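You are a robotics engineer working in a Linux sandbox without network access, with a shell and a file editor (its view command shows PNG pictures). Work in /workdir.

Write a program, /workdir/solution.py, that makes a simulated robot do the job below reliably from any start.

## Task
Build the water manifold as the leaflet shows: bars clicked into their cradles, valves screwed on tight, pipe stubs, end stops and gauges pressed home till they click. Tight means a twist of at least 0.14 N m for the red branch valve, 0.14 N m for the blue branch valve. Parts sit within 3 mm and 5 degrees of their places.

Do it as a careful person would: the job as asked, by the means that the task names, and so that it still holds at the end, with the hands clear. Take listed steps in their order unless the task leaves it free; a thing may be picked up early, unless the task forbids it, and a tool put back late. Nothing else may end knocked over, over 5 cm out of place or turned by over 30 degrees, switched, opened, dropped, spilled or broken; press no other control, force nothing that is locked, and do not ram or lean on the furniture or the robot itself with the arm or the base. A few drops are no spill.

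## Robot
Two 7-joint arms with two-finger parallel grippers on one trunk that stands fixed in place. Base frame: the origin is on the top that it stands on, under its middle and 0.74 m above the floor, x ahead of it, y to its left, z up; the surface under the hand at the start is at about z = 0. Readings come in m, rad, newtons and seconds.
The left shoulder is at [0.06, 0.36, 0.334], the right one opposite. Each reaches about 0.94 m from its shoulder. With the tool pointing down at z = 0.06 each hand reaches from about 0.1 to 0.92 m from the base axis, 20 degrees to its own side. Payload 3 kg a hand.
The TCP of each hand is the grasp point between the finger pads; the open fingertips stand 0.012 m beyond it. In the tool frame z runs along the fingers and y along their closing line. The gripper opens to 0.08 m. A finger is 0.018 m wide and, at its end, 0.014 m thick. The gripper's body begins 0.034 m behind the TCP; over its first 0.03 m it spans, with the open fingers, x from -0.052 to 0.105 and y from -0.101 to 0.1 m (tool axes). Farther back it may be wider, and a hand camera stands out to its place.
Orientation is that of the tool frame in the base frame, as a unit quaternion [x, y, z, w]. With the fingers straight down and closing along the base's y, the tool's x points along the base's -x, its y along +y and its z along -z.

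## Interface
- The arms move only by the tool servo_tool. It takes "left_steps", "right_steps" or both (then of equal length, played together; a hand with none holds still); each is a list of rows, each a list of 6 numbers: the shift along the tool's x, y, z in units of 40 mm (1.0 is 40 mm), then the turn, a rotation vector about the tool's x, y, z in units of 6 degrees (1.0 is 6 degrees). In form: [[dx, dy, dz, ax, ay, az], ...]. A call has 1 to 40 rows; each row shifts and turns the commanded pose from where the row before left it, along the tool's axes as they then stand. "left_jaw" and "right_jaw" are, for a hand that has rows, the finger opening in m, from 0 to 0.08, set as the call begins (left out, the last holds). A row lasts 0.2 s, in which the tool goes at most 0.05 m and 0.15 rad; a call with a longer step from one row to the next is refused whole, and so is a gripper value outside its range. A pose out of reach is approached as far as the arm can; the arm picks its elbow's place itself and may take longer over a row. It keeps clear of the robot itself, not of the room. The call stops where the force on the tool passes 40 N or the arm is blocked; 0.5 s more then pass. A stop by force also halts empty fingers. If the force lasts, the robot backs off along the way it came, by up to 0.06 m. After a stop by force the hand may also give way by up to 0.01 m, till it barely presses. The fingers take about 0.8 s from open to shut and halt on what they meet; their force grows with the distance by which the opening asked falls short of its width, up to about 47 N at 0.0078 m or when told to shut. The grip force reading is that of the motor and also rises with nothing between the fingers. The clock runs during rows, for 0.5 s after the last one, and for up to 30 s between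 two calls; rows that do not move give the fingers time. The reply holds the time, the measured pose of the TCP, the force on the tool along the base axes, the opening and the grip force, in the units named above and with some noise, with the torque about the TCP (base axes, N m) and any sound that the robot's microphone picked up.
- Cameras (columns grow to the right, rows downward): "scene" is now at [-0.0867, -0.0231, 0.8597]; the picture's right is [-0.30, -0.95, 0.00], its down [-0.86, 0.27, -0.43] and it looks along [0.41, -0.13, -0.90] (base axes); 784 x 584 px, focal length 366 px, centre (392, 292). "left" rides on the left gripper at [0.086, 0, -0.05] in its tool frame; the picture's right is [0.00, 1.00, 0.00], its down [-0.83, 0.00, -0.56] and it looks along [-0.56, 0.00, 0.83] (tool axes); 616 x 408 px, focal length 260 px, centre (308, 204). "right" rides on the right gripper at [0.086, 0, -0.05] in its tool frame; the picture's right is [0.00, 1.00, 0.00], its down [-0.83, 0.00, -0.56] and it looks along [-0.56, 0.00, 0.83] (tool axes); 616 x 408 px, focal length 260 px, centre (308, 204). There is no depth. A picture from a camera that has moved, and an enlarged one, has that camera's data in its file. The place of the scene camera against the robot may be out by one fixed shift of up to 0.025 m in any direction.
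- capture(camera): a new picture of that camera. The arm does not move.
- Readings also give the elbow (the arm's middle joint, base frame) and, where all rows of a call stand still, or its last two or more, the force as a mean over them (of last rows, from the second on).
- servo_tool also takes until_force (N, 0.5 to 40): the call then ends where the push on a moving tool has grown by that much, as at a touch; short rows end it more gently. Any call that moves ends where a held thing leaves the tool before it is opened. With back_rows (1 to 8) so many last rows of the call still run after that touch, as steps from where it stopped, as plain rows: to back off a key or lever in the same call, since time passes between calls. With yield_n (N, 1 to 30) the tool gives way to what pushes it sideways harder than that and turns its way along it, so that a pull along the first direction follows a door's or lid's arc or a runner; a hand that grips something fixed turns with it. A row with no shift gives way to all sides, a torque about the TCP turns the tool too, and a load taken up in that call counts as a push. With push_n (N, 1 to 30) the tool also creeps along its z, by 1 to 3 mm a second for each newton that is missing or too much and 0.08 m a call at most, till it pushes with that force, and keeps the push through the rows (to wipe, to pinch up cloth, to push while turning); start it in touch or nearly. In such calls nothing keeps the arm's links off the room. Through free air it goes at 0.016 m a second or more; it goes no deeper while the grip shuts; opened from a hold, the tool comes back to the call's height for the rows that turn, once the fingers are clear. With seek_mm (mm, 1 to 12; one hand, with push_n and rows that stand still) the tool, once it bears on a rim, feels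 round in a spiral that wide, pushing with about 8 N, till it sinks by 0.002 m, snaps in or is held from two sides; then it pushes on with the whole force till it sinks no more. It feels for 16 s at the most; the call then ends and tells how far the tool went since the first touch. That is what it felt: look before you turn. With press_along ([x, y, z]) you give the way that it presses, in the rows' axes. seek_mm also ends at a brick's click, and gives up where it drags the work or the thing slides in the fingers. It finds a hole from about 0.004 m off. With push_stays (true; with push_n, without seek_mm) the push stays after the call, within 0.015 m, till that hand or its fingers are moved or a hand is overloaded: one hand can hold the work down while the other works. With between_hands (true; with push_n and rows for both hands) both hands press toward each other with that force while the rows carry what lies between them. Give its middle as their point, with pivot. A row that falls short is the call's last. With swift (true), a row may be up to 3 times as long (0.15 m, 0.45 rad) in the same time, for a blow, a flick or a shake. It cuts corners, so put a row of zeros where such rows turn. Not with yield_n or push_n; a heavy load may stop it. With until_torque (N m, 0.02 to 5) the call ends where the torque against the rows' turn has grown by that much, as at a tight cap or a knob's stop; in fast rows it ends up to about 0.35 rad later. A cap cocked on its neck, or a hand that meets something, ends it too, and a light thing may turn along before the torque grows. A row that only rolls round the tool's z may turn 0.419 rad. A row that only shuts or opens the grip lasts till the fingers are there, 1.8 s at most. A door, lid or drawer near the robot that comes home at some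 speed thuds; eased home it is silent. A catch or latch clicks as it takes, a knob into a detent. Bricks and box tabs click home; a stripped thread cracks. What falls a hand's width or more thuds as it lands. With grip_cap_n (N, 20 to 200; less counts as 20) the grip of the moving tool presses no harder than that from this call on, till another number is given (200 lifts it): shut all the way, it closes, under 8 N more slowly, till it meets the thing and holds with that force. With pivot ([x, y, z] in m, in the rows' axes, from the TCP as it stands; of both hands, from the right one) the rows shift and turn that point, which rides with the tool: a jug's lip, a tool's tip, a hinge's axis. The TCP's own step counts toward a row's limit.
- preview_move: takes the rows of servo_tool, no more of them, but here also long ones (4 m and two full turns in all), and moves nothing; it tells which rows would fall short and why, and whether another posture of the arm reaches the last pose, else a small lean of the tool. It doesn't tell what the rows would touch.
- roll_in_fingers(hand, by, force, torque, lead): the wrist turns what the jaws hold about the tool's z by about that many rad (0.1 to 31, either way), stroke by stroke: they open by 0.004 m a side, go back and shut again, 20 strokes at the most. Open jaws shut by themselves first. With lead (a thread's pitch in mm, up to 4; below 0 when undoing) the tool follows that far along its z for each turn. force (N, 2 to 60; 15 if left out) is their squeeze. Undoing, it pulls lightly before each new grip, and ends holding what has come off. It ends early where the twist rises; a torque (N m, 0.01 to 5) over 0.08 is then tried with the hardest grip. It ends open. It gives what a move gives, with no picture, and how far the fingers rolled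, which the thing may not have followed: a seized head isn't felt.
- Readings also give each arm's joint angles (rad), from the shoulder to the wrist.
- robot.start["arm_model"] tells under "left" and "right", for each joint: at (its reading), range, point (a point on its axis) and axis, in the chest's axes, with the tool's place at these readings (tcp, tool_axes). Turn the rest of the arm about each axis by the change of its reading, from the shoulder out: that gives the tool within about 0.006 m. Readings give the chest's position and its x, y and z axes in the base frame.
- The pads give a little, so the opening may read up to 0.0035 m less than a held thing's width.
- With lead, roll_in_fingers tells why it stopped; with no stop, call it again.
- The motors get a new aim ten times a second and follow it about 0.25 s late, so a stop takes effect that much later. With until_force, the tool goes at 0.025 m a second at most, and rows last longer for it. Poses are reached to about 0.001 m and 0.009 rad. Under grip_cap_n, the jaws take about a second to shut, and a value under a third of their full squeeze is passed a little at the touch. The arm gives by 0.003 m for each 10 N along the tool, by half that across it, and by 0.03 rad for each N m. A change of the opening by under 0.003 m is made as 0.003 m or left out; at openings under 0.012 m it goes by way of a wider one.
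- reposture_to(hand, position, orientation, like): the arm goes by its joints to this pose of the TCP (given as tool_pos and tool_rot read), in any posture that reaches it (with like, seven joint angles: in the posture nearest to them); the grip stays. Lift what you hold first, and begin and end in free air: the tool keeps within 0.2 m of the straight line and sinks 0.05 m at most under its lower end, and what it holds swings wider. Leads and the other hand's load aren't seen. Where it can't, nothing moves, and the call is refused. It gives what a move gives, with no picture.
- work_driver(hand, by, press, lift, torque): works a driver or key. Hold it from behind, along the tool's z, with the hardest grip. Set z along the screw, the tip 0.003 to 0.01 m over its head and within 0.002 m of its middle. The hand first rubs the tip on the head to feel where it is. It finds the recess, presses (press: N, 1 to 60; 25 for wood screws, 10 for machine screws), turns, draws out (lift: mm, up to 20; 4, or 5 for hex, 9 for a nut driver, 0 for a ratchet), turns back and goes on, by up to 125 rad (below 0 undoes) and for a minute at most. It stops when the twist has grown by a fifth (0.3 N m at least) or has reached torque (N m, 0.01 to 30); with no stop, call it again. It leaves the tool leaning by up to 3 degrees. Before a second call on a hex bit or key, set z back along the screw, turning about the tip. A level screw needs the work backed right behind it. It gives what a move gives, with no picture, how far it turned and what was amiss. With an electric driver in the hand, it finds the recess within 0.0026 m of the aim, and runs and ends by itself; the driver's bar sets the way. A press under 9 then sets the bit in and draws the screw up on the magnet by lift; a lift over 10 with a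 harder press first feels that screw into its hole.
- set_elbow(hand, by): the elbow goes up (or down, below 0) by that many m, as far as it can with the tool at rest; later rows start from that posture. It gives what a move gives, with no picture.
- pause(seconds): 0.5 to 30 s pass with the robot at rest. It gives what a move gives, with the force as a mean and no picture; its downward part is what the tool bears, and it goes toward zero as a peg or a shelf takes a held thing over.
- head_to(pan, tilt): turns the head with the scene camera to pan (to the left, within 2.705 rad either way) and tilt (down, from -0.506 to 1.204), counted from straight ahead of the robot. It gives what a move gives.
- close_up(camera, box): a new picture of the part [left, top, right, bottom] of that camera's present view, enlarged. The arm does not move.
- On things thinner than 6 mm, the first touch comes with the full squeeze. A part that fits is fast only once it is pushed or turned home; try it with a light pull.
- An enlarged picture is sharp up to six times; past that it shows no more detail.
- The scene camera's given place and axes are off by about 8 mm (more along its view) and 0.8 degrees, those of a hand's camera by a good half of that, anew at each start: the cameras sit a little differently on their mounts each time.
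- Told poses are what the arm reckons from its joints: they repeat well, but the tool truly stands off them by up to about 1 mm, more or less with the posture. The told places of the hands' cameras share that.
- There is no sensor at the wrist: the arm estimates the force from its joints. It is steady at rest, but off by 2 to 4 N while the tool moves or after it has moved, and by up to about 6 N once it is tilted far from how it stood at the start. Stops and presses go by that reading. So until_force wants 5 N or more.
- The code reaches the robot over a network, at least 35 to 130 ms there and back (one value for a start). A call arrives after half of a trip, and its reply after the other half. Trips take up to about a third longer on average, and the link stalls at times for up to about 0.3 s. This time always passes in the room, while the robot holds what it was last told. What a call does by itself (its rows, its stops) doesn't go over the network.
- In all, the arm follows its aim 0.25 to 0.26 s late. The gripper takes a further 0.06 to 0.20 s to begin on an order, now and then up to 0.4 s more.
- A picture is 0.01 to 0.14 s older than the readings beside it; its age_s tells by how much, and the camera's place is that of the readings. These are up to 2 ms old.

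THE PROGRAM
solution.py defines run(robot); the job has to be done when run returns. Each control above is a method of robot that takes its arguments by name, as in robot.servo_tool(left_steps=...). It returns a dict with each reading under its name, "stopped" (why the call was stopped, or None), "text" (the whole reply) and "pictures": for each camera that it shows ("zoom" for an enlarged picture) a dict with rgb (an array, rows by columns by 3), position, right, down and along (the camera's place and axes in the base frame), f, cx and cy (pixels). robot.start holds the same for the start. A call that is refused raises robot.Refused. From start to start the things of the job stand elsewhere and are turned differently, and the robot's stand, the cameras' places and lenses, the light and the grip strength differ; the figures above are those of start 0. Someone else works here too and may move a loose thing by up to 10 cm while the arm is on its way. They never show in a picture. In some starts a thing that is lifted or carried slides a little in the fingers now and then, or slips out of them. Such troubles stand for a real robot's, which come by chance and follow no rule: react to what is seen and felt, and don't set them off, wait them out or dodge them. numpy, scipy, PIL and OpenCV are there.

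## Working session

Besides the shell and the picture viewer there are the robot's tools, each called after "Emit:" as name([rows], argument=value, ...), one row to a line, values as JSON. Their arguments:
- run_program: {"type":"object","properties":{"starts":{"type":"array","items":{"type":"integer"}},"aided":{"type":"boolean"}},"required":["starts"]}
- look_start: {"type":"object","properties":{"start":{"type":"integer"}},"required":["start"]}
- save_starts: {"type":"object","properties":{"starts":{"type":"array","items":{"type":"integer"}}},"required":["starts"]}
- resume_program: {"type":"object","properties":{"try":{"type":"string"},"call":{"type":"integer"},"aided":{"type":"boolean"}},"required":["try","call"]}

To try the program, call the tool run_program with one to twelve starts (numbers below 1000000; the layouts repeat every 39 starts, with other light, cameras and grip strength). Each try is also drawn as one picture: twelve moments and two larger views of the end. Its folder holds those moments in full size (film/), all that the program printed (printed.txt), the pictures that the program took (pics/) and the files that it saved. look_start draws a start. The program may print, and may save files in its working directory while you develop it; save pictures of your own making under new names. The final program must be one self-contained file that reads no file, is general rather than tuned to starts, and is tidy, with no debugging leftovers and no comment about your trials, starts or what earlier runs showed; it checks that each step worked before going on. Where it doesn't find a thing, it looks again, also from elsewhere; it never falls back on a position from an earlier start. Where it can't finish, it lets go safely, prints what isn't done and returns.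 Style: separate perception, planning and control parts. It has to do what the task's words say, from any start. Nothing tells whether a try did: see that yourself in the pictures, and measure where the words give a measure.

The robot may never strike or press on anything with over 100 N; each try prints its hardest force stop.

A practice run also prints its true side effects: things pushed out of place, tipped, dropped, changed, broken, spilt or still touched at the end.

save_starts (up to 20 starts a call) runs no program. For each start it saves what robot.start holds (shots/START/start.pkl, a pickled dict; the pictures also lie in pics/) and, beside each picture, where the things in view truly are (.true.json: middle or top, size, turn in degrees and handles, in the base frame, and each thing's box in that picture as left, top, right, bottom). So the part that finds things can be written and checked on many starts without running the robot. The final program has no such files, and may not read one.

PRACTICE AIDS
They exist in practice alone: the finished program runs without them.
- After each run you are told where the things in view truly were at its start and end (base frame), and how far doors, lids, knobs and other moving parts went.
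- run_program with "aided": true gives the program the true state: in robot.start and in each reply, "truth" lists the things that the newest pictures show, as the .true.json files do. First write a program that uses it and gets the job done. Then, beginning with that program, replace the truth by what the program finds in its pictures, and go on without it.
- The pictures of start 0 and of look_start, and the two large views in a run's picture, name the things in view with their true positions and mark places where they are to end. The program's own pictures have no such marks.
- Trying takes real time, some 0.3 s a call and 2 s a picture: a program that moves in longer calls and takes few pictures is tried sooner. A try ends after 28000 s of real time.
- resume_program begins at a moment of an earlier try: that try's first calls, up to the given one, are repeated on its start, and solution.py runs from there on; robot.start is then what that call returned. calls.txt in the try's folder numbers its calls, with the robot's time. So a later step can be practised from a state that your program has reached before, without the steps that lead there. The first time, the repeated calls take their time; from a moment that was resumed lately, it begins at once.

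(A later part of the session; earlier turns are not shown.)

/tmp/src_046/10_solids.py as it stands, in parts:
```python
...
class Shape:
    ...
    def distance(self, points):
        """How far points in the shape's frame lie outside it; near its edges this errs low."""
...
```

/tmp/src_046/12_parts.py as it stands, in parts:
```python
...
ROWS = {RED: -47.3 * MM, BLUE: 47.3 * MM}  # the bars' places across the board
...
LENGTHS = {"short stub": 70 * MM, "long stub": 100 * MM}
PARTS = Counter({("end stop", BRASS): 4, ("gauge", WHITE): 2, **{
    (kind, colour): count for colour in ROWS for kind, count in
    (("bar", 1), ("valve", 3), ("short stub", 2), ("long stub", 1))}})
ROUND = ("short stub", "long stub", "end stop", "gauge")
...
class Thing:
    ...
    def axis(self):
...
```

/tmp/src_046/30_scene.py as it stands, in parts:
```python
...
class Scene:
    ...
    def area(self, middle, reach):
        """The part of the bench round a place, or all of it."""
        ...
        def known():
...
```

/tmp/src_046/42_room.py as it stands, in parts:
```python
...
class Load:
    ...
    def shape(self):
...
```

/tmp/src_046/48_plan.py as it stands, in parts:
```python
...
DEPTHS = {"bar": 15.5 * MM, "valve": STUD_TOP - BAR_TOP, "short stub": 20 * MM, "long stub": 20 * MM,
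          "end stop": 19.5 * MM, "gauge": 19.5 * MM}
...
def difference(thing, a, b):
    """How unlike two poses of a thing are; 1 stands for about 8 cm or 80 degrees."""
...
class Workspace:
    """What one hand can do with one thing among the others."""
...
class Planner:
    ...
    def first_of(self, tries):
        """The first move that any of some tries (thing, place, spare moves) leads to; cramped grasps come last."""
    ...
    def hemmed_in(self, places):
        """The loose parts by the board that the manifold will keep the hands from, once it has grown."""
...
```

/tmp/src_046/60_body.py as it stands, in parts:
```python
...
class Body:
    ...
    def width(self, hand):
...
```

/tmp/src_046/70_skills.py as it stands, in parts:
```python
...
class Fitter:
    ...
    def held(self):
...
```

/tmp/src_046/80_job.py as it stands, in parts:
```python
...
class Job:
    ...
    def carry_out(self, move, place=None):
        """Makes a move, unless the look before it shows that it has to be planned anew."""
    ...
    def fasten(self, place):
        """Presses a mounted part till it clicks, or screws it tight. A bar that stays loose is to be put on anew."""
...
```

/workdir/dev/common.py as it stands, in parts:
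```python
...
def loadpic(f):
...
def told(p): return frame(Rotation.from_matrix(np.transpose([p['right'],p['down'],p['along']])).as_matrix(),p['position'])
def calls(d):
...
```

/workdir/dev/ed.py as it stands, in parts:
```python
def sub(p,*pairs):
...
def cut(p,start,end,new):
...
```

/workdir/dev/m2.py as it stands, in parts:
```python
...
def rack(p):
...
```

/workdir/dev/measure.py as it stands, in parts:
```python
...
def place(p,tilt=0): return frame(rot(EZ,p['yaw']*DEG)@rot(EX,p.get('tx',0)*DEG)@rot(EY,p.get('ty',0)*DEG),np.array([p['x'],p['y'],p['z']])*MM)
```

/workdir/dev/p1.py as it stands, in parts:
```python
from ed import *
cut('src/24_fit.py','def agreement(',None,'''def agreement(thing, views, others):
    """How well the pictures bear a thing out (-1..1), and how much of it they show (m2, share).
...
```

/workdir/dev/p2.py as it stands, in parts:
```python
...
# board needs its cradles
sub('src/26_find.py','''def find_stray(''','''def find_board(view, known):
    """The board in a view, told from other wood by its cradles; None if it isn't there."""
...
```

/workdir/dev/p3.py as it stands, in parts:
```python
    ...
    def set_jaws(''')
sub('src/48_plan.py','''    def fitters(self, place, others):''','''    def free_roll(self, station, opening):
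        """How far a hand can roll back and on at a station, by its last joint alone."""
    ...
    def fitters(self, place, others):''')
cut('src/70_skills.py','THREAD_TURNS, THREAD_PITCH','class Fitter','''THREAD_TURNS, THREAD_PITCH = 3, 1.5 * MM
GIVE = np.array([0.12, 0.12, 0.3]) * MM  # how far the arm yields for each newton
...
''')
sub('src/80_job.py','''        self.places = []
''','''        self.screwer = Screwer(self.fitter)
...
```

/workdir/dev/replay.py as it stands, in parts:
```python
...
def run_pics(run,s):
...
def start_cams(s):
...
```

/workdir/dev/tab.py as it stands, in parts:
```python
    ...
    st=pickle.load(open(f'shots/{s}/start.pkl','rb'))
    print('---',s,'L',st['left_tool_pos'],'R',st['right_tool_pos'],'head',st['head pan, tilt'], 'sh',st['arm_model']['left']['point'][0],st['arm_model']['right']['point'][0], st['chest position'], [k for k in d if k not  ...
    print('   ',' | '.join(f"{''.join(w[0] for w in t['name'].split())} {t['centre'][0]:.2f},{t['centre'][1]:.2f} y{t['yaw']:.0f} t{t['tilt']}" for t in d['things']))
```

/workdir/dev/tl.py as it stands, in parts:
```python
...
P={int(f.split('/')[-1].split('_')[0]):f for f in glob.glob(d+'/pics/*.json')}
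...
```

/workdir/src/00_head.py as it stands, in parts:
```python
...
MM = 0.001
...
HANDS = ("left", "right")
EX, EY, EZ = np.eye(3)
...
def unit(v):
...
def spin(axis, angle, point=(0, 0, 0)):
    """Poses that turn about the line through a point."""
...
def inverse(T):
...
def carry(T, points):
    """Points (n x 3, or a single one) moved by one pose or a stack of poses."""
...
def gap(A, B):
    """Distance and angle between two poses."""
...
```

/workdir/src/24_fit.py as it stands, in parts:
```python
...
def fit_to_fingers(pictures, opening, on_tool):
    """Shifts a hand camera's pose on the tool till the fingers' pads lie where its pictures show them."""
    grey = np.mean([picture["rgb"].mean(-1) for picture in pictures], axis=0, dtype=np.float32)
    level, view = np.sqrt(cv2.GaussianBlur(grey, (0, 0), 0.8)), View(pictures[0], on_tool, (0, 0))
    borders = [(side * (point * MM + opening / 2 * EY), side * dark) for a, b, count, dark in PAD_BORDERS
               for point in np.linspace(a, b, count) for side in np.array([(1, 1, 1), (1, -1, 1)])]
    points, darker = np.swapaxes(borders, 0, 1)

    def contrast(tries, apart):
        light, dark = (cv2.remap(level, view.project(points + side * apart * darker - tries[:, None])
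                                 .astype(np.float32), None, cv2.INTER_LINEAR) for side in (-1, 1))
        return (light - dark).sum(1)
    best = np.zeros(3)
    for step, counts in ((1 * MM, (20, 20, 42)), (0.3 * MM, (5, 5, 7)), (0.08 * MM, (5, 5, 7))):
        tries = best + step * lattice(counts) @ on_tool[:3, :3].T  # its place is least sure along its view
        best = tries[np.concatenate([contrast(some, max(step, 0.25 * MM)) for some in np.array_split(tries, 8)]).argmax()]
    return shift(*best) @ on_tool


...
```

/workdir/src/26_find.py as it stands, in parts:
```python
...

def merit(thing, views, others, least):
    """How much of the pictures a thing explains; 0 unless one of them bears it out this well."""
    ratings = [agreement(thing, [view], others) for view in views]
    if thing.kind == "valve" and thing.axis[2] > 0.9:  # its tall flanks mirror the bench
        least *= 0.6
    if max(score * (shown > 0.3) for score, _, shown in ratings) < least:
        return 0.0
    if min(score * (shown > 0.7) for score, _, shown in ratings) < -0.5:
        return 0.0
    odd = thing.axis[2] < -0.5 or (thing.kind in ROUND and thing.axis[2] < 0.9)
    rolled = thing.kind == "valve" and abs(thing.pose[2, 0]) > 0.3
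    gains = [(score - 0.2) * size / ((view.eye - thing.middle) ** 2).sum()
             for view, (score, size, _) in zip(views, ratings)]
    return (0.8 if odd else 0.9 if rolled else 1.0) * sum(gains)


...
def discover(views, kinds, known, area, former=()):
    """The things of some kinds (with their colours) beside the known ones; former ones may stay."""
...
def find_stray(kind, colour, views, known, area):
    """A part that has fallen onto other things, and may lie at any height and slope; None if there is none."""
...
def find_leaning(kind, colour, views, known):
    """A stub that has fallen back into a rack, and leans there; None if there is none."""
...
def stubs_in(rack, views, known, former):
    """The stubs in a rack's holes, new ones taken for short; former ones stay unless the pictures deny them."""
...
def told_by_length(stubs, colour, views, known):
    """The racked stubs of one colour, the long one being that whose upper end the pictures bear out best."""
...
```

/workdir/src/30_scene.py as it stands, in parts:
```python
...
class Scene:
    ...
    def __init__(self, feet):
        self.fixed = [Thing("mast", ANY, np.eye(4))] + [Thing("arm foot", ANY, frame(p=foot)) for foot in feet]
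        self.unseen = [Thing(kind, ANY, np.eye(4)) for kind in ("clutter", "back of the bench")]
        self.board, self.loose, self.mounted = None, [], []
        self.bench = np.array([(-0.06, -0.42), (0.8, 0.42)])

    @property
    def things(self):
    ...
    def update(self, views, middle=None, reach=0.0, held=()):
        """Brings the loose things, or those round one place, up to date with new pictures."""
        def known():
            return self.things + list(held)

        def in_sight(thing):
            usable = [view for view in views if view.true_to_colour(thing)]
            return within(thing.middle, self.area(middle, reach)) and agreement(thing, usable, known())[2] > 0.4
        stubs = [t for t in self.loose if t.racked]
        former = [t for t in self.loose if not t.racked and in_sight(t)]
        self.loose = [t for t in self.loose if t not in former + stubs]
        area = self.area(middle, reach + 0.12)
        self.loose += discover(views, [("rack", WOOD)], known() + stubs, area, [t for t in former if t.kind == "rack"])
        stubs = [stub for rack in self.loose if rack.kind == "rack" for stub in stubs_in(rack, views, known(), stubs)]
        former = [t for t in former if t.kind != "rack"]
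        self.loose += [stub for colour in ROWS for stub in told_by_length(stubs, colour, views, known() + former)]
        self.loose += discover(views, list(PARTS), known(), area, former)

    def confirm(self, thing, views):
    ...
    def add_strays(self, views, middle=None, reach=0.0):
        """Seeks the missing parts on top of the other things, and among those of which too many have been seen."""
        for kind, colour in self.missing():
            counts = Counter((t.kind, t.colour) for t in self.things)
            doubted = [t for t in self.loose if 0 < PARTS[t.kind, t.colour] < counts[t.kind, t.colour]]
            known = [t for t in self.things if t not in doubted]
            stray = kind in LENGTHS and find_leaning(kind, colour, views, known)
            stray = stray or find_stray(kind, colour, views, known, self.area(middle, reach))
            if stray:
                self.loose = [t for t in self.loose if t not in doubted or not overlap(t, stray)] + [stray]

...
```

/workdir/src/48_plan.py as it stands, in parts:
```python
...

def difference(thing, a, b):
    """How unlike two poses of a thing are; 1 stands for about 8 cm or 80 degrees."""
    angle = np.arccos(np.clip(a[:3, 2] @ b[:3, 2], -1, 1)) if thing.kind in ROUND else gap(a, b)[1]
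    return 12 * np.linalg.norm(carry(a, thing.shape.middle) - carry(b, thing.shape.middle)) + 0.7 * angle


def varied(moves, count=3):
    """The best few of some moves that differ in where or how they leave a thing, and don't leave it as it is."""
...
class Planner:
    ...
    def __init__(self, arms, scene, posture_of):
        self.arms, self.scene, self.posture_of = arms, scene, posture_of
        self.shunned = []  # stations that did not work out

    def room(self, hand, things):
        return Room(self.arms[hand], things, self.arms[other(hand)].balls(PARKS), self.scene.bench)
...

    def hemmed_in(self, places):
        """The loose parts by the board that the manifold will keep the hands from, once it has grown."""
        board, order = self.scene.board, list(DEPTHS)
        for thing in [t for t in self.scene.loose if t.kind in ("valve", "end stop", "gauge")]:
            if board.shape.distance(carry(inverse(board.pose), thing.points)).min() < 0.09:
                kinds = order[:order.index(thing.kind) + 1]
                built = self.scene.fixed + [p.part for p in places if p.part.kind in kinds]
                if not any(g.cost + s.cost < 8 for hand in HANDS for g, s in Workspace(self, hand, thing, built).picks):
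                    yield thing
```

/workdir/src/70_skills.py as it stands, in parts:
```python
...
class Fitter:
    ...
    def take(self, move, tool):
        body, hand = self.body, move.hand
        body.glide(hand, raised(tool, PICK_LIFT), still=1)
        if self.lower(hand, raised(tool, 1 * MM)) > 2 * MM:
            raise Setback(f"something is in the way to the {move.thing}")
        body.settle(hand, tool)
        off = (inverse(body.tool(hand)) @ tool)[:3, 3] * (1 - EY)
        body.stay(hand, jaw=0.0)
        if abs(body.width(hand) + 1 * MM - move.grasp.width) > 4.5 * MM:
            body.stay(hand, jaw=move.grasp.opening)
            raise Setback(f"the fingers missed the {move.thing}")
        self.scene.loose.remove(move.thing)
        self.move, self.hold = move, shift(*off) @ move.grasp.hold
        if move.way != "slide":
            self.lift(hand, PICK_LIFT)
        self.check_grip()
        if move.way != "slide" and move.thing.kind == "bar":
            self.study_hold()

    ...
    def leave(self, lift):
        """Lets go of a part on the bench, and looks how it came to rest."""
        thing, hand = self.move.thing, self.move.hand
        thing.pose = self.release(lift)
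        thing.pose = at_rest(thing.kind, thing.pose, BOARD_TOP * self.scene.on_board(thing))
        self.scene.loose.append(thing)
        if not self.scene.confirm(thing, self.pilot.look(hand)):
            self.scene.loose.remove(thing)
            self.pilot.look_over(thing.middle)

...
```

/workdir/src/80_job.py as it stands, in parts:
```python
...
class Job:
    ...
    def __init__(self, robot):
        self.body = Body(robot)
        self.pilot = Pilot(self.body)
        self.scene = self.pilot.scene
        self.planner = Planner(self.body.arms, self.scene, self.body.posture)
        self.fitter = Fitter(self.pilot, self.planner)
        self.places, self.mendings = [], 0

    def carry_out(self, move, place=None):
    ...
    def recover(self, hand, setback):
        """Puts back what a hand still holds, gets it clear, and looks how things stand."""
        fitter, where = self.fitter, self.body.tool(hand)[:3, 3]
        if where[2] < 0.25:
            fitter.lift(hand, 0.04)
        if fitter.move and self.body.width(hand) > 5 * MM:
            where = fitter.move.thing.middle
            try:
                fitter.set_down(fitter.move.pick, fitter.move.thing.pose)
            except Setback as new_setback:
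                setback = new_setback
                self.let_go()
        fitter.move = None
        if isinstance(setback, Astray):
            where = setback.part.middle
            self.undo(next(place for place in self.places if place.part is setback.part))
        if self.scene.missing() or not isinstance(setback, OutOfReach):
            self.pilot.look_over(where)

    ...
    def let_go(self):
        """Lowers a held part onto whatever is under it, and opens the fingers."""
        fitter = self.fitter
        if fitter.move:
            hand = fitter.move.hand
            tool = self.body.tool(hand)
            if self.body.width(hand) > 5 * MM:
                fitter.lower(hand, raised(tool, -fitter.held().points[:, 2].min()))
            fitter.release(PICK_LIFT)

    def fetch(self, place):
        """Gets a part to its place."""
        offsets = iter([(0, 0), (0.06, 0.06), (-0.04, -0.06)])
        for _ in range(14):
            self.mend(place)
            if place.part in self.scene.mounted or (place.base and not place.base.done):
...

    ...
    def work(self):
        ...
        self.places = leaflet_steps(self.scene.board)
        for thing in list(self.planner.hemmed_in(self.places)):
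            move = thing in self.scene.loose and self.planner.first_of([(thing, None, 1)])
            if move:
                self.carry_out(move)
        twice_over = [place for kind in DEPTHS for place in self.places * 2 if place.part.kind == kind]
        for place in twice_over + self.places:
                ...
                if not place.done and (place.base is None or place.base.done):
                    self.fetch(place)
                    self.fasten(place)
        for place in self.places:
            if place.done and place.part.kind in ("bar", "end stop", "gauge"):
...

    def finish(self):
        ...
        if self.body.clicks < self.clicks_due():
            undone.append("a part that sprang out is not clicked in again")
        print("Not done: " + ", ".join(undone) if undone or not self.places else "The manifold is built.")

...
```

```bash
cd /workdir; for r in 041_start61 043_start61; do echo == $r; grep -a -n -i "stub" runs/$r/printed.txt | cut -c1-260 | head -60; done
```

```text
== 041_start61
== 043_start61
```

```bash
cd /workdir; for r in 041_start61 043_start61; do echo == $r; grep -a -n -i "stub" runs/$r/log.txt | cut -c1-230 | grep -a -i -E "setback|slip|move|stray|take" | head -30; done; python3 dev/tl.py 047 101 1380 1500; cat > /tmp/q.py <<'E'
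import sys;sys.path.insert(0,'/workdir/dev')
from replay import *
st,cams=start_cams(101);d,P=run_pics('047',101)
for k in sorted(P):
    if 1395<k<1480 and 'zoom' not in P[k]:
        h='left' if 'left' in P[k] else 'right';T=told(loadpic(P[k]))@inverse(cams[h].on_tool);print(k,h,T[:3,3],'z',T[:3,2],'y',T[:3,1])
E
python3 /tmp/q.py
```

```text
== 041_start61
191:2023.9 #1503 SETBACK right something is in the way to the blue short stub w 0.0799
== 043_start61
1383 1783s p1451r (479 -344 88) l30 r4 s22 | 1395 1800s p1463r (371 -65 172) l60 r4 s5 | 1399 1803s p1467r (371 -64 160) l60 r0 s1 | 1430 1849s p1498l (400 123 136) l0 r9 s18 | 1442 1864s p1510l (268 -231 197) l0 r4 s5 | 1446 1867s p1514l (269 -230 185) l0 r0 s1 | 1484 1919s p1553l (401 181 135) l0 r4 s30 | 1496 1936s p1565l (268 -151 196) l0 r4 s5 | 1500 1939s p1569l (269 -150 185) l0 r0 s1
1406 right [ 0.387 -0.435  0.135] z [ 0.    -0.003 -1.   ] y [ 0.705  0.709 -0.002]
1416 right [ 0.363 -0.15   0.196] z [ 0.003  0.002 -1.   ] y [0.24  0.971 0.003]
1420 right [ 0.364 -0.151  0.184] z [ 0.003  0.002 -1.   ] y [0.24  0.971 0.003]
1451 right [ 0.48  -0.344  0.087] z [ 0.427 -0.258 -0.867] y [-0.508 -0.861  0.005]
1463 right [ 0.37  -0.064  0.171] z [-0.753 -0.432 -0.497] y [ 0.499 -0.867 -0.003]
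1467 right [ 0.37  -0.064  0.159] z [-0.753 -0.431 -0.497] y [ 0.499 -0.867 -0.003]
```

```bash
cd /workdir; python3 dev/tl.py 047 101 1250 1385; echo; for r in 041_start61 043_start61; do echo == $r; grep -a -n -E "SETBACK" runs/$r/log.txt | cut -c1-200; done; sed -n 175,215p runs/041_start61/log.txt | cut -c1-330
```

```text
1293 1677s p1359l (268 -71 163) l0 r0 s85 | 1297 1679s p1363l (268 -70 163) l0 r0 s1 | 1307 1693s p1374r (391 -374 136) l0 r5 s1 | 1318 1710s p1385z (430 -315 282) l34 r2 s7 | 1324 1713s p1391z (482 -164 282) l34 r1 s0 | 1330 1716s p1397z (482 -407 282) l34 r1 s0 | 1339 1726s p1406r (388 -435 136) l0 r2 s1 | 1349 1739s p1416r (363 -149 197) l0 r2 s5 | 1353 1742s p1420r (364 -150 185) l0 r0 s1 | 1383 1783s p1451r (479 -344 88) l30 r4 s22

== 041_start61
145:1676.4 #1231 SETBACK left the left arm was stopped: stopped (left hand): the held thing left the tool; the commanded pose is now the measured one w 0.0
171:1935.4 #1431 SETBACK right the right arm was stopped: stopped (right hand): the held thing left the tool; the commanded pose is now the measured one w 0.0
191:2023.9 #1503 SETBACK right something is in the way to the blue short stub w 0.0799
== 043_start61
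7: 187.5 #140 SETBACK right the right arm was stopped: stopped (right hand): the held thing left the tool; the commanded pose is now the measured one w 0.0
44: 447.5 #313 SETBACK right the blue valve slipped out of the fingers w 0.0007
55: 529.0 #369 SETBACK right the blue valve slipped out of the fingers w 0.0
235:3092.7 #2302 SETBACK right the right arm was stopped: stopped (right hand): the held thing left the tool; the commanded pose is now the measured one w 0.0
1948.5 #1451   STRAYS 0s [] missing {}
1948.5 #1451 PLAN blue short stub 1s right mount blue short stub [379.0, -590.0, 40.0] w 16.0 lean [0.0, 0.0] to [362.6, -249.4, 146.0] cost 3.1
1957.5 #1456   approach ([-0.9, -0.8, 0.0], [0.0, 0.0, 0.2])
1967.0 #1461   took w 0.0159 43.0
1971.6 #1467   hold 0.99 [0.3, -0.0, 0.0] [-0.0, 0.0, 0.0]
1971.6 #1467   aim part-nominal [0.3, -0.6, 0.0] tool [363.0, -250.0, 146.1]
1974.6 #1471   hold 0.98 [0.0, -0.1, 0.1] [-0.0, -0.0, 0.0]
1974.6 #1471   aim part-nominal [0.2, -0.6, 0.0] tool [362.9, -250.0, 146.2]
1994.3 #1484   on: above 1.1 F [-3.8, 0.8, 7.8]
1999.8 #1489     servo None heard snap pos [363.0, -250.0, 146.4] F [-1.2, 0.5, 15.6] w 0.0155
2001.1 #1489   press True F [-2.0, 1.0, 13.0] zero [1.0, -0.0, 3.0]
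2003.9 #1491   release at home+ [-0.2, 0.1, 0.2] [0.0, -0.2, -0.2]
2006.8 #1493 PLAN blue short stub 3s right carry blue short stub [530.9, -298.0, 8.0] w 70.0 lean [15.0, 15.0] to [178.2, -779.4, 16.1] cost 11.5
2017.0 #1499   approach ([-0.7, -0.1, 0.2], [-0.2, 0.0, -0.7])
2018.5 #1501     servo stopped in row 4 (right hand): touch heard None pos [527.6, -298.2, 23.5] F [0.8, 1.1, 1.3] w 0.0799
2022.9 #1503     servo stopped in row 1 (right hand): touch heard None pos [527.9, -298.3, 23.0] F [0.8, -0.3, 1.2] w 0.0799
2023.9 #1503 SETBACK right something is in the way to the blue short stub w 0.0799
2025.3 #1504 LOOK_OVER [527.9, -298.3, 23.0]
2040.5 #1525   STRAYS 0s [] missing {}
2040.5 #1525 PLAN blue short stub 3s right carry blue short stub [530.1, -297.7, 8.0] w 70.0 lean [15.0, 15.0] to [221.6, 78.6, 16.1] cost 12.5
2052.2 #1531   approach None
2052.2 #1531 PLAN blue short stub 8s right carry blue short stub [532.4, -298.4, 8.0] w 70.0 lean [7.0, 7.0] to [178.2, -783.4, 15.2] cost 12.2
2065.7 #1536   approach ([0.6, 1.3, -0.1], [0.0, 0.0, 0.1])
2074.9 #1541   took w 0.0699 42.8
2079.3 #1543   POSTURE OFF right [-0.39, 0.02, -0.2, 2.62, -0.02, 0.38, 0.11] [0.01, 0.03, -0.58, 2.61, 0.01, 0.39, 0.09]
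2081.9 #1544   POSTURE OFF right [-1.18, 0.01, -0.12, 2.68, -0.09, 0.34, 0.36] [-0.36, 0.01, -0.94, 2.68, -0.07, 0.34, 0.34]
2085.2 #1549   hold 0.24 [-0.2, -0.0, -0.1] [-0.0, -0.0, 0.0]
2086.7 #1551     servo stopped in row 3 (right hand): touch heard None pos [178.7, -782.5, 15.0] F [0.2, 0.8, 1.9] w 0.0699
2094.5 #1555 PLAN blue short stub 1s right mount blue short stub [176.4, -794.0, 8.0] w 16.0 lean [48.0, 42.0] to [371.5, -169.3, 146.0] cost 6.3
2102.5 #1562   approach ([-0.2, 0.5, -0.3], [0.1, -0.0, -0.1])
2111.0 #1567   took w 0.0144 42.9
2120.4 #1575   hold 0.64 [-0.2, -0.1, 0.1] [0.0, -0.0, -0.0]
2120.4 #1575   aim part-nominal [-1.6, -0.5, 0.0] tool [370.0, -170.0, 145.8]
2124.1 #1579   hold 0.71 [-0.3, 0.1, 1.3] [0.1, -1.0, -0.1]
2124.1 #1579   aim part-nominal [-2.6, -0.6, 0.0] tool [370.0, -169.9, 146.6]
2143.8 #1592   on: above 1.3 F [-2.9, -0.8, 9.7]
2143.8 #1593     servo None heard snap pos [370.7, -170.0, 147.0] F [-1.9, -0.3, 10.4] w 0.0144
2145.1 #1593   press True F [-3.0, -2.0, 11.0] zero [1.0, 2.0, -1.0]
2147.9 #1595   release at home+ [0.5, -0.3, 0.5] [0.1, 0.0, -0.0]
2150.8 #1597 PLAN red short stub 2s left mount red short stub [424.6, -3.1, 40.0] w 16.0 lean [0.0, 0.0] to [268.1, -329.5, 146.0] cost 5.0
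2169.0 #1608   approach ([0.8, -1.0, 0.0], [0.0, 0.0, -0.1])
```

```bash
cd /workdir; sed -n 163,174p runs/041_start61/log.txt | cut -c1-330; echo; sed -n 228,256p runs/043_start61/log.txt | cut -c1-330; grep -a -l "stub slipped\|left the tool" runs/*/log.txt | wc -l; cat > /tmp/q.py <<'E'
import glob,re
for f in sorted(glob.glob('/workdir/runs/*/log.txt')):
    L=open(f,errors='ignore').read().split('\n');last=None
    for i,l in enumerate(L):
        if ' PLAN ' in l: last=l
        if 'SETBACK' in l and last and 'stub' in last and ('left the tool' in l or 'slipped' in l):
            print(f.split('/')[-2],last[:150]);
            for m in L[i-2:i+3]: print('      ',m[:200])
E
python3 /tmp/q.py
```

```text
1783.0 #1311 SCREW red valve [268.0, -169.5, 48.0]
1789.8 #1321   valve 0.80 [-0.5, 0.6, 5.3] [0.0, 0.0, 2.9]
1903.8 #1412   valve 0.82 [-0.5, 0.5, 0.1] [0.0, 0.0, 3.2]
1903.8 #1412   screwed True 3.0 FINAL YAW 3.2
1903.8 #1412 PLAN blue short stub 1s right mount blue short stub [371.7, -531.1, 40.0] w 16.0 lean [0.0, 0.0] to [362.6, -249.4, 146.0] cost 3.5
1923.3 #1424   approach ([-0.8, 0.5, 0.0], [0.0, 0.0, 0.1])
1932.8 #1429   took w 0.0159 42.6
1934.2 #1431     repos stopped (right hand): the held thing left the tool heard thud pos [392.5, -320.6, 202.3] F [-1.4, 0.9, 0.5] w 0.0
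1935.4 #1431 SETBACK right the right arm was stopped: stopped (right hand): the held thing left the tool; the commanded pose is now the measured one w 0.0
1936.8 #1432 LOOK_OVER [392.5, -320.6, 202.3]
1947.5 #1446   POSTURE OFF right [-0.39, -0.02, 0.03, 2.17, 0.24, 1.55, 0.35] [-0.05, -0.01, -0.31, 2.16, 0.24, 1.55, 0.35]
1948.5 #1451   update new [('blue short stub', [530.9, -298.0, 8.0], np.float64(0.0))] gone []

3066.1 #2285     servo None heard snap pos [364.0, -250.9, 147.0] F [-1.3, 2.6, 11.4] w 0.0159
3067.5 #2285   press True F [-2.0, 2.0, 10.0] zero [-0.0, 0.0, 2.0]
3071.6 #2288   release at home+ [-0.4, 0.2, 0.7] [0.0, -0.2, -0.0]
3075.3 #2290 PLAN blue short stub 1s right mount blue short stub [379.5, -590.1, 40.0] w 16.0 lean [0.0, 0.0] to [362.6, -169.4, 146.0] cost 2.1
3080.4 #2295   approach ([-0.8, -0.9, 0.0], [0.0, 0.0, 0.0])
3089.6 #2300   took w 0.0159 42.7
3091.5 #2302     repos stopped (right hand): the held thing left the tool heard thud pos [431.4, -308.4, 203.1] F [-0.1, -0.2, -0.4] w 0.0
3092.7 #2302 SETBACK right the right arm was stopped: stopped (right hand): the held thing left the tool; the commanded pose is now the measured one w 0.0
3094.1 #2303 LOOK_OVER [431.4, -308.4, 203.1]
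3105.6 #2322   update new [('blue short stub', [450.1, -393.4, 8.0], np.float64(0.0))] gone []
3105.6 #2322   STRAYS 0s [] missing {}
3105.6 #2322 PLAN blue short stub 5s right carry blue short stub [450.1, -393.4, 8.0] w 16.0 lean [0.0, 0.0] to [178.3, -783.5, 14.2] cost 4.3
3119.3 #2328   approach ([-1.2, -0.8, 0.0], [-0.0, -0.0, -0.4])
3127.9 #2333   took w 0.0144 43.1
3136.3 #2341   hold 0.97 [-0.2, -0.1, -0.6] [-0.0, 0.0, -0.0]
3144.5 #2347 PLAN blue short stub 1s right mount blue short stub [178.3, -783.1, 8.0] w 16.0 lean [28.0, 62.0] to [370.4, -164.9, 146.0] cost 8.6
3151.7 #2351   approach ([-1.8, -0.1, 1.0], [-0.2, -0.0, -0.3])
3160.4 #2356   took w 0.0144 43.4
3171.1 #2365   hold 1.00 [0.1, 0.1, -0.0] [0.0, 2.2, 0.0]
3171.1 #2365   aim part-nominal [0.8, -0.6, 0.0] tool [371.0, -165.8, 145.7]
3174.2 #2369   hold 1.00 [0.0, -0.0, 0.0] [0.0, -0.0, 0.0]
3174.2 #2369   aim part-nominal [0.7, -0.9, 0.0] tool [370.9, -166.0, 145.7]
3185.9 #2378     servo row 3 (right hand): it sank and bears again, or is held from two sides heard None pos [369.7, -166.9, 147.0] F [0.9, 1.3, 3.4] w 0.0144
3189.9 #2378   SEEK left 1.3 [-1.2, -0.9, 1.3]
3189.9 #2378   on: above 1.3 F [-1.7, 1.8, 4.7]
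3196.7 #2384     servo None heard snap pos [370.2, -166.2, 145.5] F [0.6, -0.6, 18.7] w 0.0144
3198.1 #2384   press True F [-0.0, -0.0, 17.0] zero [1.0, -0.0, 1.0]
3205.0 #2389   release at home+ [-0.8, 0.1, 0.3] [-0.2, -0.5, -0.7]
3208.7 #2391 PLAN red short stub 2s left mount red short stub [424.2, -2.6, 40.0] w 16.0 lean [0.0, 0.0] to [267.8, -329.3, 146.0] cost 5.0
61
035_start30 2420.3 #1793 PLAN red long stub 2s right mount red long stub [276.4, 220.0, 55.0] w 16.0 lean [15.0, 15.0] to [217.5, -120.0, 176.0] cost 4.8
       2428.2 #1798   approach ([-0.2, 0.4, 0.0], [0.0, -0.0, 0.0])
       2434.9 #1803     servo stopped in row 6 (right hand): the held thing left the tool heard None pos [276.0, 219.1, 164.6] F [-1.1, 0.3, -3.5] w 0.0
       2436.6 #1803 SETBACK right the red long stub slipped out of the fingers w 0.0
       2437.9 #1804 LOOK_OVER [276.0, 219.1, 164.6]
       2452.7 #1817   update new [('red long stub', [276.5, 219.9, 55.0], np.float64(1.0))] gone []
036_start35 2309.4 #1585 PLAN red short stub 3s left mount red short stub [386.1, -29.2, 40.0] w 16.0 lean [0.0, 0.0] to [268.4, -329.4, 146.0] cost 5.0
       2328.9 #1596   approach ([-0.4, -1.8, 0.0], [0.0, 0.0, -0.1])
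       2336.5 #1601     servo stopped in row 5 (left hand): the held thing left the tool heard None pos [385.0, -29.3, 122.8] F [0.2, -2.7, -2.0] w 0.0
       2338.1 #1601 SETBACK left the red short stub slipped out of the fingers w 0.0
       2340.3 #1602 LOOK_OVER [385.0, -29.3, 122.8]
       2357.5 #1616   update new [('red short stub', [385.6, -28.5, 40.0], np.float64(1.0))] gone []
036_start6 2104.4 #1589 PLAN red short stub 1s left mount red short stub [379.7, 213.9, 40.0] w 16.0 lean [0.0, 0.0] to [267.5, -150.2, 146.0] cost 2.0
       2112.7 #1595   approach ([1.5, -0.2, 0.0], [0.0, 0.0, 0.0])
       2119.6 #1600     servo stopped in row 5 (left hand): the held thing left the tool heard None pos [377.9, 214.9, 119.7] F [0.8, -0.4, -0.8] w 0.0
       2121.0 #1600 SETBACK left the red short stub slipped out of the fingers w 0.0
       2122.3 #1601 LOOK_OVER [377.9, 214.9, 119.7]
       2127.1 #1608   update new [('red short stub', [379.0, 214.9, 40.0], np.float64(1.0))] gone []
037_start42 2213.5 #1562 PLAN red short stub 3s left mount red short stub [402.4, 38.4, 40.0] w 16.0 lean [0.0, 0.0] to [268.1, -330.0, 146.0] cost 5.0
       2229.6 #1573   approach ([-0.3, -0.5, 0.0], [0.0, 0.0, 0.6])
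       2236.9 #1578     servo stopped in row 5 (left hand): the held thing left the tool heard None pos [402.1, 38.2, 119.8] F [-0.4, 0.8, 1.7] w 0.0
       2238.3 #1578 SETBACK left the red short stub slipped out of the fingers w 0.0
       2239.7 #1579 LOOK_OVER [402.1, 38.2, 119.8]
       2244.9 #1586   update new [('red short stub', [403.2, 38.0, 40.0], np.float64(1.0))] gone []
037_start43 2435.7 #1636 PLAN blue short stub 2s right mount blue short stub [382.3, -20.3, 40.0] w 16.0 lean [0.0, 0.0] to [362.0, 250.5, 146.0] cost 2.0
       2442.6 #1641   approach ([-1.2, 0.7, 0.0], [0.0, 0.0, 0.2])
       2449.8 #1646     servo stopped in row 6 (right hand): the held thing left the tool heard None pos [382.5, -18.8, 128.4] F [0.0, 0.5, -0.6] w 0.0
       2451.4 #1646 SETBACK right the blue short stub slipped out of the fingers w 0.0
       2452.8 #1647 LOOK_OVER [382.5, -18.8, 128.4]
       2457.4 #1654   update new [('blue short stub', [382.4, -19.9, 40.0], np.float64(1.0))] gone []
037_start43 2457.4 #1654 PLAN blue short stub 2s right mount blue short stub [382.4, -19.9, 40.0] w 16.0 lean [0.0, 0.0] to [362.0, 250.5, 146.0] cost 1.9
       2465.4 #1659   approach ([0.5, 1.0, 0.0], [0.0, 0.0, 0.0])
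       2472.6 #1664     servo stopped in row 5 (right hand): the held thing left the tool heard None pos [381.2, -19.3, 113.5] F [0.4, -0.5, -1.2] w 0.0
       2473.9 #1664 SETBACK right the blue short stub slipped out of the fingers w 0.0
       2475.3 #1665 LOOK_OVER [381.2, -19.3, 113.5]
       2487.8 #1684   STRAYS 1s [] missing {('short stub', 4): 1}
037_start43 2808.0 #1930 PLAN blue long stub 1s left mount blue long stub [388.2, -138.9, 55.0] w 16.0 lean [0.0, 0.0] to [362.0, 170.5, 176.0] cost 2.3
       2814.6 #1935   approach ([-0.5, -1.3, 0.0], [0.0, 0.0, 0.0])
       2821.9 #1940     servo stopped in row 6 (left hand): the held thing left the tool heard None pos [386.5, -139.1, 157.9] F [-0.2, -0.1, -0.2] w 0.0
       2823.4 #1940 SETBACK left the blue long stub slipped out of the fingers w 0.0
       2824.8 #1941 LOOK_OVER [386.5, -139.1, 157.9]
       2847.3 #1965   STRAYS 1s [('blue long stub', [380.5, -151.2, 54.6], [0.02, 0.02, 1.0])] missing {}
037_start44 2265.6 #1624 PLAN blue long stub 1s right mount blue long stub [390.2, -501.7, 55.0] w 16.0 lean [0.0, 0.0] to [362.6, -229.5, 176.0] cost 2.7
       2278.5 #1632   approach ([0.6, -0.7, -0.0], [0.0, 0.0, -0.1])
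       2285.7 #1637     servo stopped in row 4 (right hand): the held thing left the tool heard None pos [389.9, -500.8, 141.0] F [-1.1, -0.3, -1.3] w 0.0
       2287.0 #1637 SETBACK right the blue long stub slipped out of the fingers w 0.0
       2288.4 #1638 LOOK_OVER [389.9, -500.8, 141.0]
       2293.6 #1645   update new [('blue long stub', [390.1, -501.8, 55.0], np.float64(1.0))] gone []
037_start50 1912.4 #1373 PLAN red short stub 2s left mount red short stub [385.9, 129.9, 40.0] w 16.0 lean [0.0, 0.0] to [267.8, -230.1, 146.0] cost 2.5
       1929.1 #1384   approach ([0.1, -0.2, 0.0], [0.0, 0.0, -0.2])
       1937.3 #1389     servo stopped in row 5 (left hand): the held thing left the tool heard None pos [385.7, 130.0, 116.9] F [-0.6, 0.1, -0.4] w 0.0
       1938.7 #1389 SETBACK left the red short stub slipped out of the fingers w 0.0
       1940.1 #1390 LOOK_OVER [385.7, 130.0, 116.9]
       1944.7 #1397   update new [('red short stub', [385.5, 128.8, 40.0], np.float64(1.0))] gone []
041_start61 1903.8 #1412 PLAN blue short stub 1s right mount blue short stub [371.7, -531.1, 40.0] w 16.0 lean [0.0, 0.0] to [362.6, -249.4, 146.0] cost 3.5
       1932.8 #1429   took w 0.0159 42.6
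       1934.2 #1431     repos stopped (right hand): the held thing left the tool heard thud pos [392.5, -320.6, 202.3] F [-1.4, 0.9, 0.5] w 0.0
       1935.4 #1431 SETBACK right the right arm was stopped: stopped (right hand): the held thing left the tool; the commanded pose is now the measured one w 0.0
       1936.8 #1432 LOOK_OVER [392.5, -320.6, 202.3]
       1947.5 #1446   POSTURE OFF right [-0.39, -0.02, 0.03, 2.17, 0.24, 1.55, 0.35] [-0.05, -0.01, -0.31, 2.16, 0.24, 1.55, 0.35]
041_start62 2243.9 #1660 PLAN red long stub 1s right mount red long stub [402.3, 243.8, 55.0] w 16.0 lean [0.0, 0.0] to [268.0, -70.5, 176.0] cost 2.2
       2249.8 #1665   approach ([-0.0, -1.6, -0.0], [0.0, 0.0, 0.3])
       2256.7 #1670     servo stopped in row 5 (right hand): the held thing left the tool heard None pos [403.0, 242.6, 153.2] F [-0.5, 0.0, 0.3] w 0.0
       2258.1 #1670 SETBACK right the red long stub slipped out of the fingers w 0.0
       2259.4 #1671 LOOK_OVER [403.0, 242.6, 153.2]
       2281.6 #1695   update new [('red long stub', [402.6, 243.0, 55.0], np.float64(1.0))] gone []
043_start42 3059.2 #2227 PLAN red short stub 2s left mount red short stub [399.7, 98.5, 40.0] w 16.0 lean [0.0, 0.0] to [267.8, -250.3, 146.0] cost 2.4
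       3069.8 #2234   approach ([-1.2, -1.1, 0.0], [0.0, 0.0, -0.1])
       3077.3 #2239     servo stopped in row 6 (left hand): the held thing left the tool heard None pos [398.3, 97.4, 125.7] F [0.6, 0.0, 1.5] w 0.0
       3078.9 #2239 SETBACK left the red short stub slipped out of the fingers w 0.0
       3080.3 #2240 LOOK_OVER [398.3, 97.4, 125.7]
       3091.9 #2259   update new [('red short stub', [399.0, 97.7, 40.0], np.float64(1.0))] gone []
043_start61 3075.3 #2290 PLAN blue short stub 1s right mount blue short stub [379.5, -590.1, 40.0] w 16.0 lean [0.0, 0.0] to [362.6, -169.4, 146.0] cost 2.1
       3089.6 #2300   took w 0.0159 42.7
       3091.5 #2302     repos stopped (right hand): the held thing left the tool heard thud pos [431.4, -308.4, 203.1] F [-0.1, -0.2, -0.4] w 0.0
       3092.7 #2302 SETBACK right the right arm was stopped: stopped (right hand): the held thing left the tool; the commanded pose is now the measured one w 0.0
       3094.1 #2303 LOOK_OVER [431.4, -308.4, 203.1]
       3105.6 #2322   update new [('blue short stub', [450.1, -393.4, 8.0], np.float64(0.0))] gone []
044_start86 2478.3 #1917 PLAN red short stub 3s left mount red short stub [414.8, -31.2, 40.0] w 16.0 lean [0.0, 0.0] to [267.5, -330.0, 146.0] cost 5.1
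       2494.1 #1928   approach ([0.5, 0.1, 0.0], [0.0, 0.0, -0.2])
       2501.3 #1933     servo stopped in row 6 (left hand): the held thing left the tool heard None pos [414.7, -30.9, 125.2] F [0.6, 1.0, -1.4] w 0.0
       2502.7 #1933 SETBACK left the red short stub slipped out of the fingers w 0.0
       2504.1 #1934 LOOK_OVER [414.7, -30.9, 125.2]
       2527.0 #1959   update new [('red short stub', [415.4, -31.8, 40.0], np.float64(1.0))] gone []
044_start91 2594.3 #1895 PLAN red short stub 1s left mount red short stub [384.5, 62.6, 40.0] w 16.0 lean [0.0, 0.0] to [267.8, -250.2, 146.0] cost 2.5
       2605.1 #1902   approach ([-0.4, -1.2, 0.0], [0.0, 0.0, -0.0])
       2612.0 #1907     servo stopped in row 5 (left hand): the held thing left the tool heard None pos [383.3, 61.7, 119.5] F [0.0, 0.8, -2.8] w 0.0
       2613.4 #1907 SETBACK left the red short stub slipped out of the fingers w 0.0
       2614.9 #1908 LOOK_OVER [383.3, 61.7, 119.5]
       2627.0 #1927   update new [('red short stub', [383.9, 63.3, 40.0], np.float64(1.0))] gone []
```

```bash
cd /workdir; cat > /tmp/q.py <<'E'
import sys;sys.path.insert(0,'/workdir/dev')
from common import *
def R(C,n):
    c=C[n-1];r=[x for x in c if isinstance(x,dict) and 'right_tool_rot' in x][0]
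    return Rotation.from_quat(r['right_tool_rot']).as_matrix(),np.array(r['right_tool_pos'])
for d,ns,slip,land in (('041_start61',(1541,1551,1567,1592),(392.5,-320.6),(531,-298)),('043_start61',(2333,2343,2356,2378),(431.4,-308.4),(450,-393.4))):
    C=calls('runs/'+d);Rs=[R(C,n) for n in ns];print([r[1] for r in Rs])
    R1,R2,R3,R4=[r[0] for r in Rs];top=R1@R2.T@R3@R4.T@EZ;away=unit(np.subtract(land,slip))
    print(d,'top',top,'away',away,'dot',top[:2]@away)
E
python3 /tmp/q.py; grep -a -i "stub" runs/047_start111/printed.txt | head; python3 - <<'E'
import json
print(open('/workdir/runs/047_start111/calls.txt').read()[:300])
E
python3 dev/tl.py 047 111 1850 1960
```

```text
[array([ 0.363, -0.169,  0.172]), array([ 0.363, -0.169,  0.156]), array([ 0.454, -0.614,  0.018]), array([ 0.268, -0.329,  0.155])]
041_start61 top [0.003 0.004 1.   ] away [0.987 0.161] dot 0.003298989832584043
[array([ 0.363, -0.17 ,  0.189]), array([ 0.363, -0.169,  0.174]), array([ 0.362, -0.17 ,  0.224]), array([ 0.363, -0.17 ,  0.173])]
043_start61 top [0.008 0.002 1.   ] away [ 0.214 -0.977] dot -0.0003883185171238375
Not done: red short stub, end stop
1 1.2 s reposture_to
2 3.7 s reposture_to
3 6.1 s reposture_to
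4 8.1 s reposture_to
5 9.1 s pause
6 9.2 s close_up
7 9.2 s close_up
8 9.3 s close_up
9 9.3 s close_up
10 11.6 s reposture_to
11 12.6 s pause
12 12.7 s close_up
13 12.7 s close_up
14 12.8 s close_up
15 12.8 s close_up
16 14.7 s reposture
1868 2456s p1935l (304 221 135) l15 r3 s25 | 1878 2471s p1945z (344 199 293) l34 r1 s7 | 1884 2473s p1951z (384 309 293) l34 r1 s0 | 1890 2477s p1957z (384 90 293) l34 r1 s0 | 1898 2485s p1965l (303 222 135) l15 r1 s1 | 1908 2499s p1975z (340 195 293) l34 r1 s7 | 1914 2502s p1981z (373 294 292) l34 r1 s0 | 1920 2505s p1987z (339 60 294) l34 r1 s0 | 1936 2530s p2003r (302 224 136) l0 r10 s0 | 1950 2551s p2018z (348 218 293) l34 r6 s6 | 1956 2554s p2024z (383 305 293) l34 r1 s0
```

```bash
cd /workdir; cat > /tmp/q.py <<'E'
import sys;sys.path.insert(0,'/workdir/dev')
from common import *
for d,slip,land in (('041_start61',(392.5,-320.6),(531,-298)),('043_start61',(431.4,-308.4),(450,-393.4))):
    C=calls('runs/'+d);rs=[next((x for x in c if isinstance(x,dict) and 'right_tool_rot' in x),None) for c in C];rs=[r for r in rs if r]
    ts=(2074.9,2086.7,2111.0,2143.8) if '041' in d else (3127.9,3139,3160.4,3185.9)
    Rs=[min(rs,key=lambda r:abs(r['t']-t)) for t in ts];print([(r['t'],r['right_tool_pos']) for r in Rs])
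    R1,R2,R3,R4=[Rotation.from_quat(r['right_tool_rot']).as_matrix() for r in Rs];top=R1@R2.T@R3@R4.T@EZ;away=unit(np.subtract(land,slip))
    print(d,'top',top,'away',away,'dot',top[:2]@away)
E
python3 /tmp/q.py
```

```text
[(2074.9, [0.5313, -0.297, 0.0858]), (2086.7, [0.1788, -0.7828, 0.0652]), (2111.0, [0.201, -0.7975, 0.0869]), (2143.8, [0.3705, -0.1698, 0.1479])]
041_start61 top [-0.056  0.998  0.018] away [0.987 0.161] dot 0.10592589197591547
[(3127.9, [0.4504, -0.3921, 0.0845]), (3137.9, [0.1791, -0.7834, 0.0636]), (3160.4, [0.1783, -0.8053, 0.0871]), (3185.9, [0.3704, -0.1659, 0.1638])]
043_start61 top [-0.306  0.952  0.021] away [ 0.214 -0.977] dot -0.9952009086841591
```

```bash
cd /workdir; cp -r src /tmp/src_047fix1; cat > /tmp/e.py <<'E'
import sys;sys.path.insert(0,'/workdir/dev')
from ed import *
sub('src/24_fit.py',"""        best = tries[np.concatenate([contrast(some, max(step, 0.25 * MM)) for some in np.array_split(tries, 8)]).argmax()]
""","""        scores = [contrast(some, max(step, 0.25 * MM)) for some in np.array_split(tries, 8)]
        best = tries[np.concatenate(scores).argmax()]
""")
DIFF='''def difference(thing, a, b):
    """How unlike two poses of a thing are; 1 stands for about 8 cm or 80 degrees."""
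    angle = np.arccos(np.clip(a[:3, 2] @ b[:3, 2], -1, 1)) if thing.kind in ROUND else gap(a, b)[1]
    return 12 * np.linalg.norm(carry(a, thing.shape.middle) - carry(b, thing.shape.middle)) + 0.7 * angle


'''
sub('src/48_plan.py',DIFF,'',
"""        self.shunned = []  # stations that did not work out
""","""        self.shunned = []  # stations that did not work out
        self.in_the_open = []  # things by the board that will stay in reach
""")
cut('src/48_plan.py','    def hemmed_in(self, places):',None,'''    def hemmed_in(self, thing, places):
        """Whether a loose part lies by the board so that the manifold, once grown, will keep the hands from it."""
        board, order = self.scene.board, list(DEPTHS)
        if thing.kind not in order[1:] or thing.racked or among(thing, self.in_the_open):
            return False
        if board.shape.distance(carry(inverse(board.pose), thing.points)).min() > 0.09:
            return False
        built = self.scene.fixed + [p.part for p in places if order.index(p.part.kind) <= order.index(thing.kind)]
        if any(g.cost + s.cost < 8 for hand in HANDS for g, s in Workspace(self, hand, thing, built).picks):
            self.in_the_open.append(replace(thing))
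            return False
        return True
''')
sub('src/26_find.py','def merit(thing, views, others, least):',DIFF+'''def among(thing, things):
    """Whether one of some things is of the same kind, and rests much the same."""
    return any(str(t) == str(thing) and difference(thing, thing.pose, t.pose) < 0.3 for t in things)


def merit(thing, views, others, least):''')
sub('src/30_scene.py',
"""        self.board, self.loose, self.mounted = None, [], []
""","""        self.board, self.loose, self.mounted = None, [], []
        self.refuted = []  # things that were seen where the fingers then closed on air
        self.feet = {}  # by name: the point that the lower end of a fallen stub is taken to face
""",
"""        stubs = [stub for rack in self.loose if rack.kind == "rack" for stub in stubs_in(rack, views, known(), stubs)]
        former = [t for t in former if t.kind != "rack"]
        self.loose += [stub for colour in ROWS for stub in told_by_length(stubs, colour, views, known() + former)]
        self.loose += discover(views, list(PARTS), known(), area, former)
""","""        former, racks = [t for t in former if t.kind != "rack"], [t for t in self.loose if t.kind == "rack"]
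        fallen = [t for t in former if t.kind in LENGTHS]
        stubs = self.vet([stub for rack in racks for stub in stubs_in(rack, views, known() + fallen, stubs)])
        self.loose += self.vet([s for colour in ROWS for s in told_by_length(stubs, colour, views, known() + former)])
        self.loose += self.vet(discover(views, list(PARTS), known(), area, former))

    def vet(self, things):
        \"\"\"Those of some things seen that are not refuted; a lying stub, whose ends look alike, is turned the likely way.\"\"\"
        for stub in [t for t in things if t and t.kind in LENGTHS and not t.racked]:
            if stub.axis[2] < 0.8 and (self.feet.get(str(stub), stub.middle) - stub.middle)[:2] @ stub.axis[:2] > 0:
                stub.pose = stub.pose @ spin(EX, np.pi, stub.shape.middle)
        return [thing for thing in things if thing and not among(thing, self.refuted)]

    def note_fall(self, thing):
        \"\"\"Keeps in mind how a part left the hand: it stays that way round, or topples away from where it lands.\"\"\"
        self.feet[str(thing)] = thing.middle - 0.5 * thing.axis

    def refute(self, thing):
        self.loose.remove(thing)
        self.refuted.append(thing)
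""",
"""            stray = kind in LENGTHS and find_leaning(kind, colour, views, known)
            stray = stray or find_stray(kind, colour, views, known, self.area(middle, reach))
            if stray:
                self.loose""","""            leaning = kind in LENGTHS and self.vet([find_leaning(kind, colour, views, known)])
            for stray in leaning or self.vet([find_stray(kind, colour, views, known, self.area(middle, reach))]):
                self.loose""")
sub('src/70_skills.py',
"""        if abs(body.width(hand) + 1 * MM - move.grasp.width) > 4.5 * MM:
""","""        if body.width(hand) < 3 * MM:
            self.scene.refute(move.thing)
        if abs(body.width(hand) + 1 * MM - move.grasp.width) > 4.5 * MM:
""",
"""        self.scene.loose.append(thing)
        if not""","""        self.scene.note_fall(thing)
        self.scene.loose.append(thing)
        if not""")
sub('src/80_job.py',
"""        self.places, self.mendings = [], 0
""","""        self.places, self.mendings, self.clearings = [], 0, 0
""",
"""        if where[2] < 0.25:
""","""        if fitter.move:
            self.scene.note_fall(fitter.held())
        if where[2] < 0.25:
""",
'''    def fetch(self, place):
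        """Gets a part to its place."""
''','''    def clear_the_way(self):
        """Moves the parts into the open that the growing manifold would wall in."""
        while self.clearings < 12:
            tries = [(thing, None, 1) for thing in self.scene.loose if self.planner.hemmed_in(thing, self.places)]
            self.clearings += bool(tries)
            move = self.planner.first_of(tries)
            if move is None:
                return
            self.carry_out(move)

    def fetch(self, place):
        """Gets a part to its place."""
''',
"""        for thing in list(self.planner.hemmed_in(self.places)):
            move = thing in self.scene.loose and self.planner.first_of([(thing, None, 1)])
            if move:
                self.carry_out(move)
""","",
"""                    self.fetch(place)
                    self.fasten(place)
""","""                    self.clear_the_way()
                    self.fetch(place)
                    self.fasten(place)
""",
"""a part that sprang out is not clicked in again""","""a part that has not clicked in, or has sprung out again""")
E
python3 /tmp/e.py; python3 dev/lint.py; grep -n "def spin" -A8 src/00_head.py; grep -n "hemmed" dev/*.py | head
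```

```text
shadows fit_to_fingers apart
30_scene.py 87 124         """Those of some things seen that are not refuted; a lying stub, whose ends look alike, is turned the likely way."""
59:def spin(axis, angle, point=(0, 0, 0)):
60-    """Poses that turn about the line through a point."""
61-    R = rot(axis, angle)
62-    return frame(R, np.asarray(point, float) - R @ np.asarray(point, float))
63-
64-
65-def turn_onto(u, v):
66-    """The least turn that brings one direction onto another."""
67-    return spin(unit(np.cross(u, v)), np.arccos(np.clip(unit(u) @ unit(v), -1, 1)))
dev/t_33.py:11:print([str(t) for t in P.hemmed_in(places)])
dev/t_plan.py:8:    for t in list(P.hemmed_in(places)):
```

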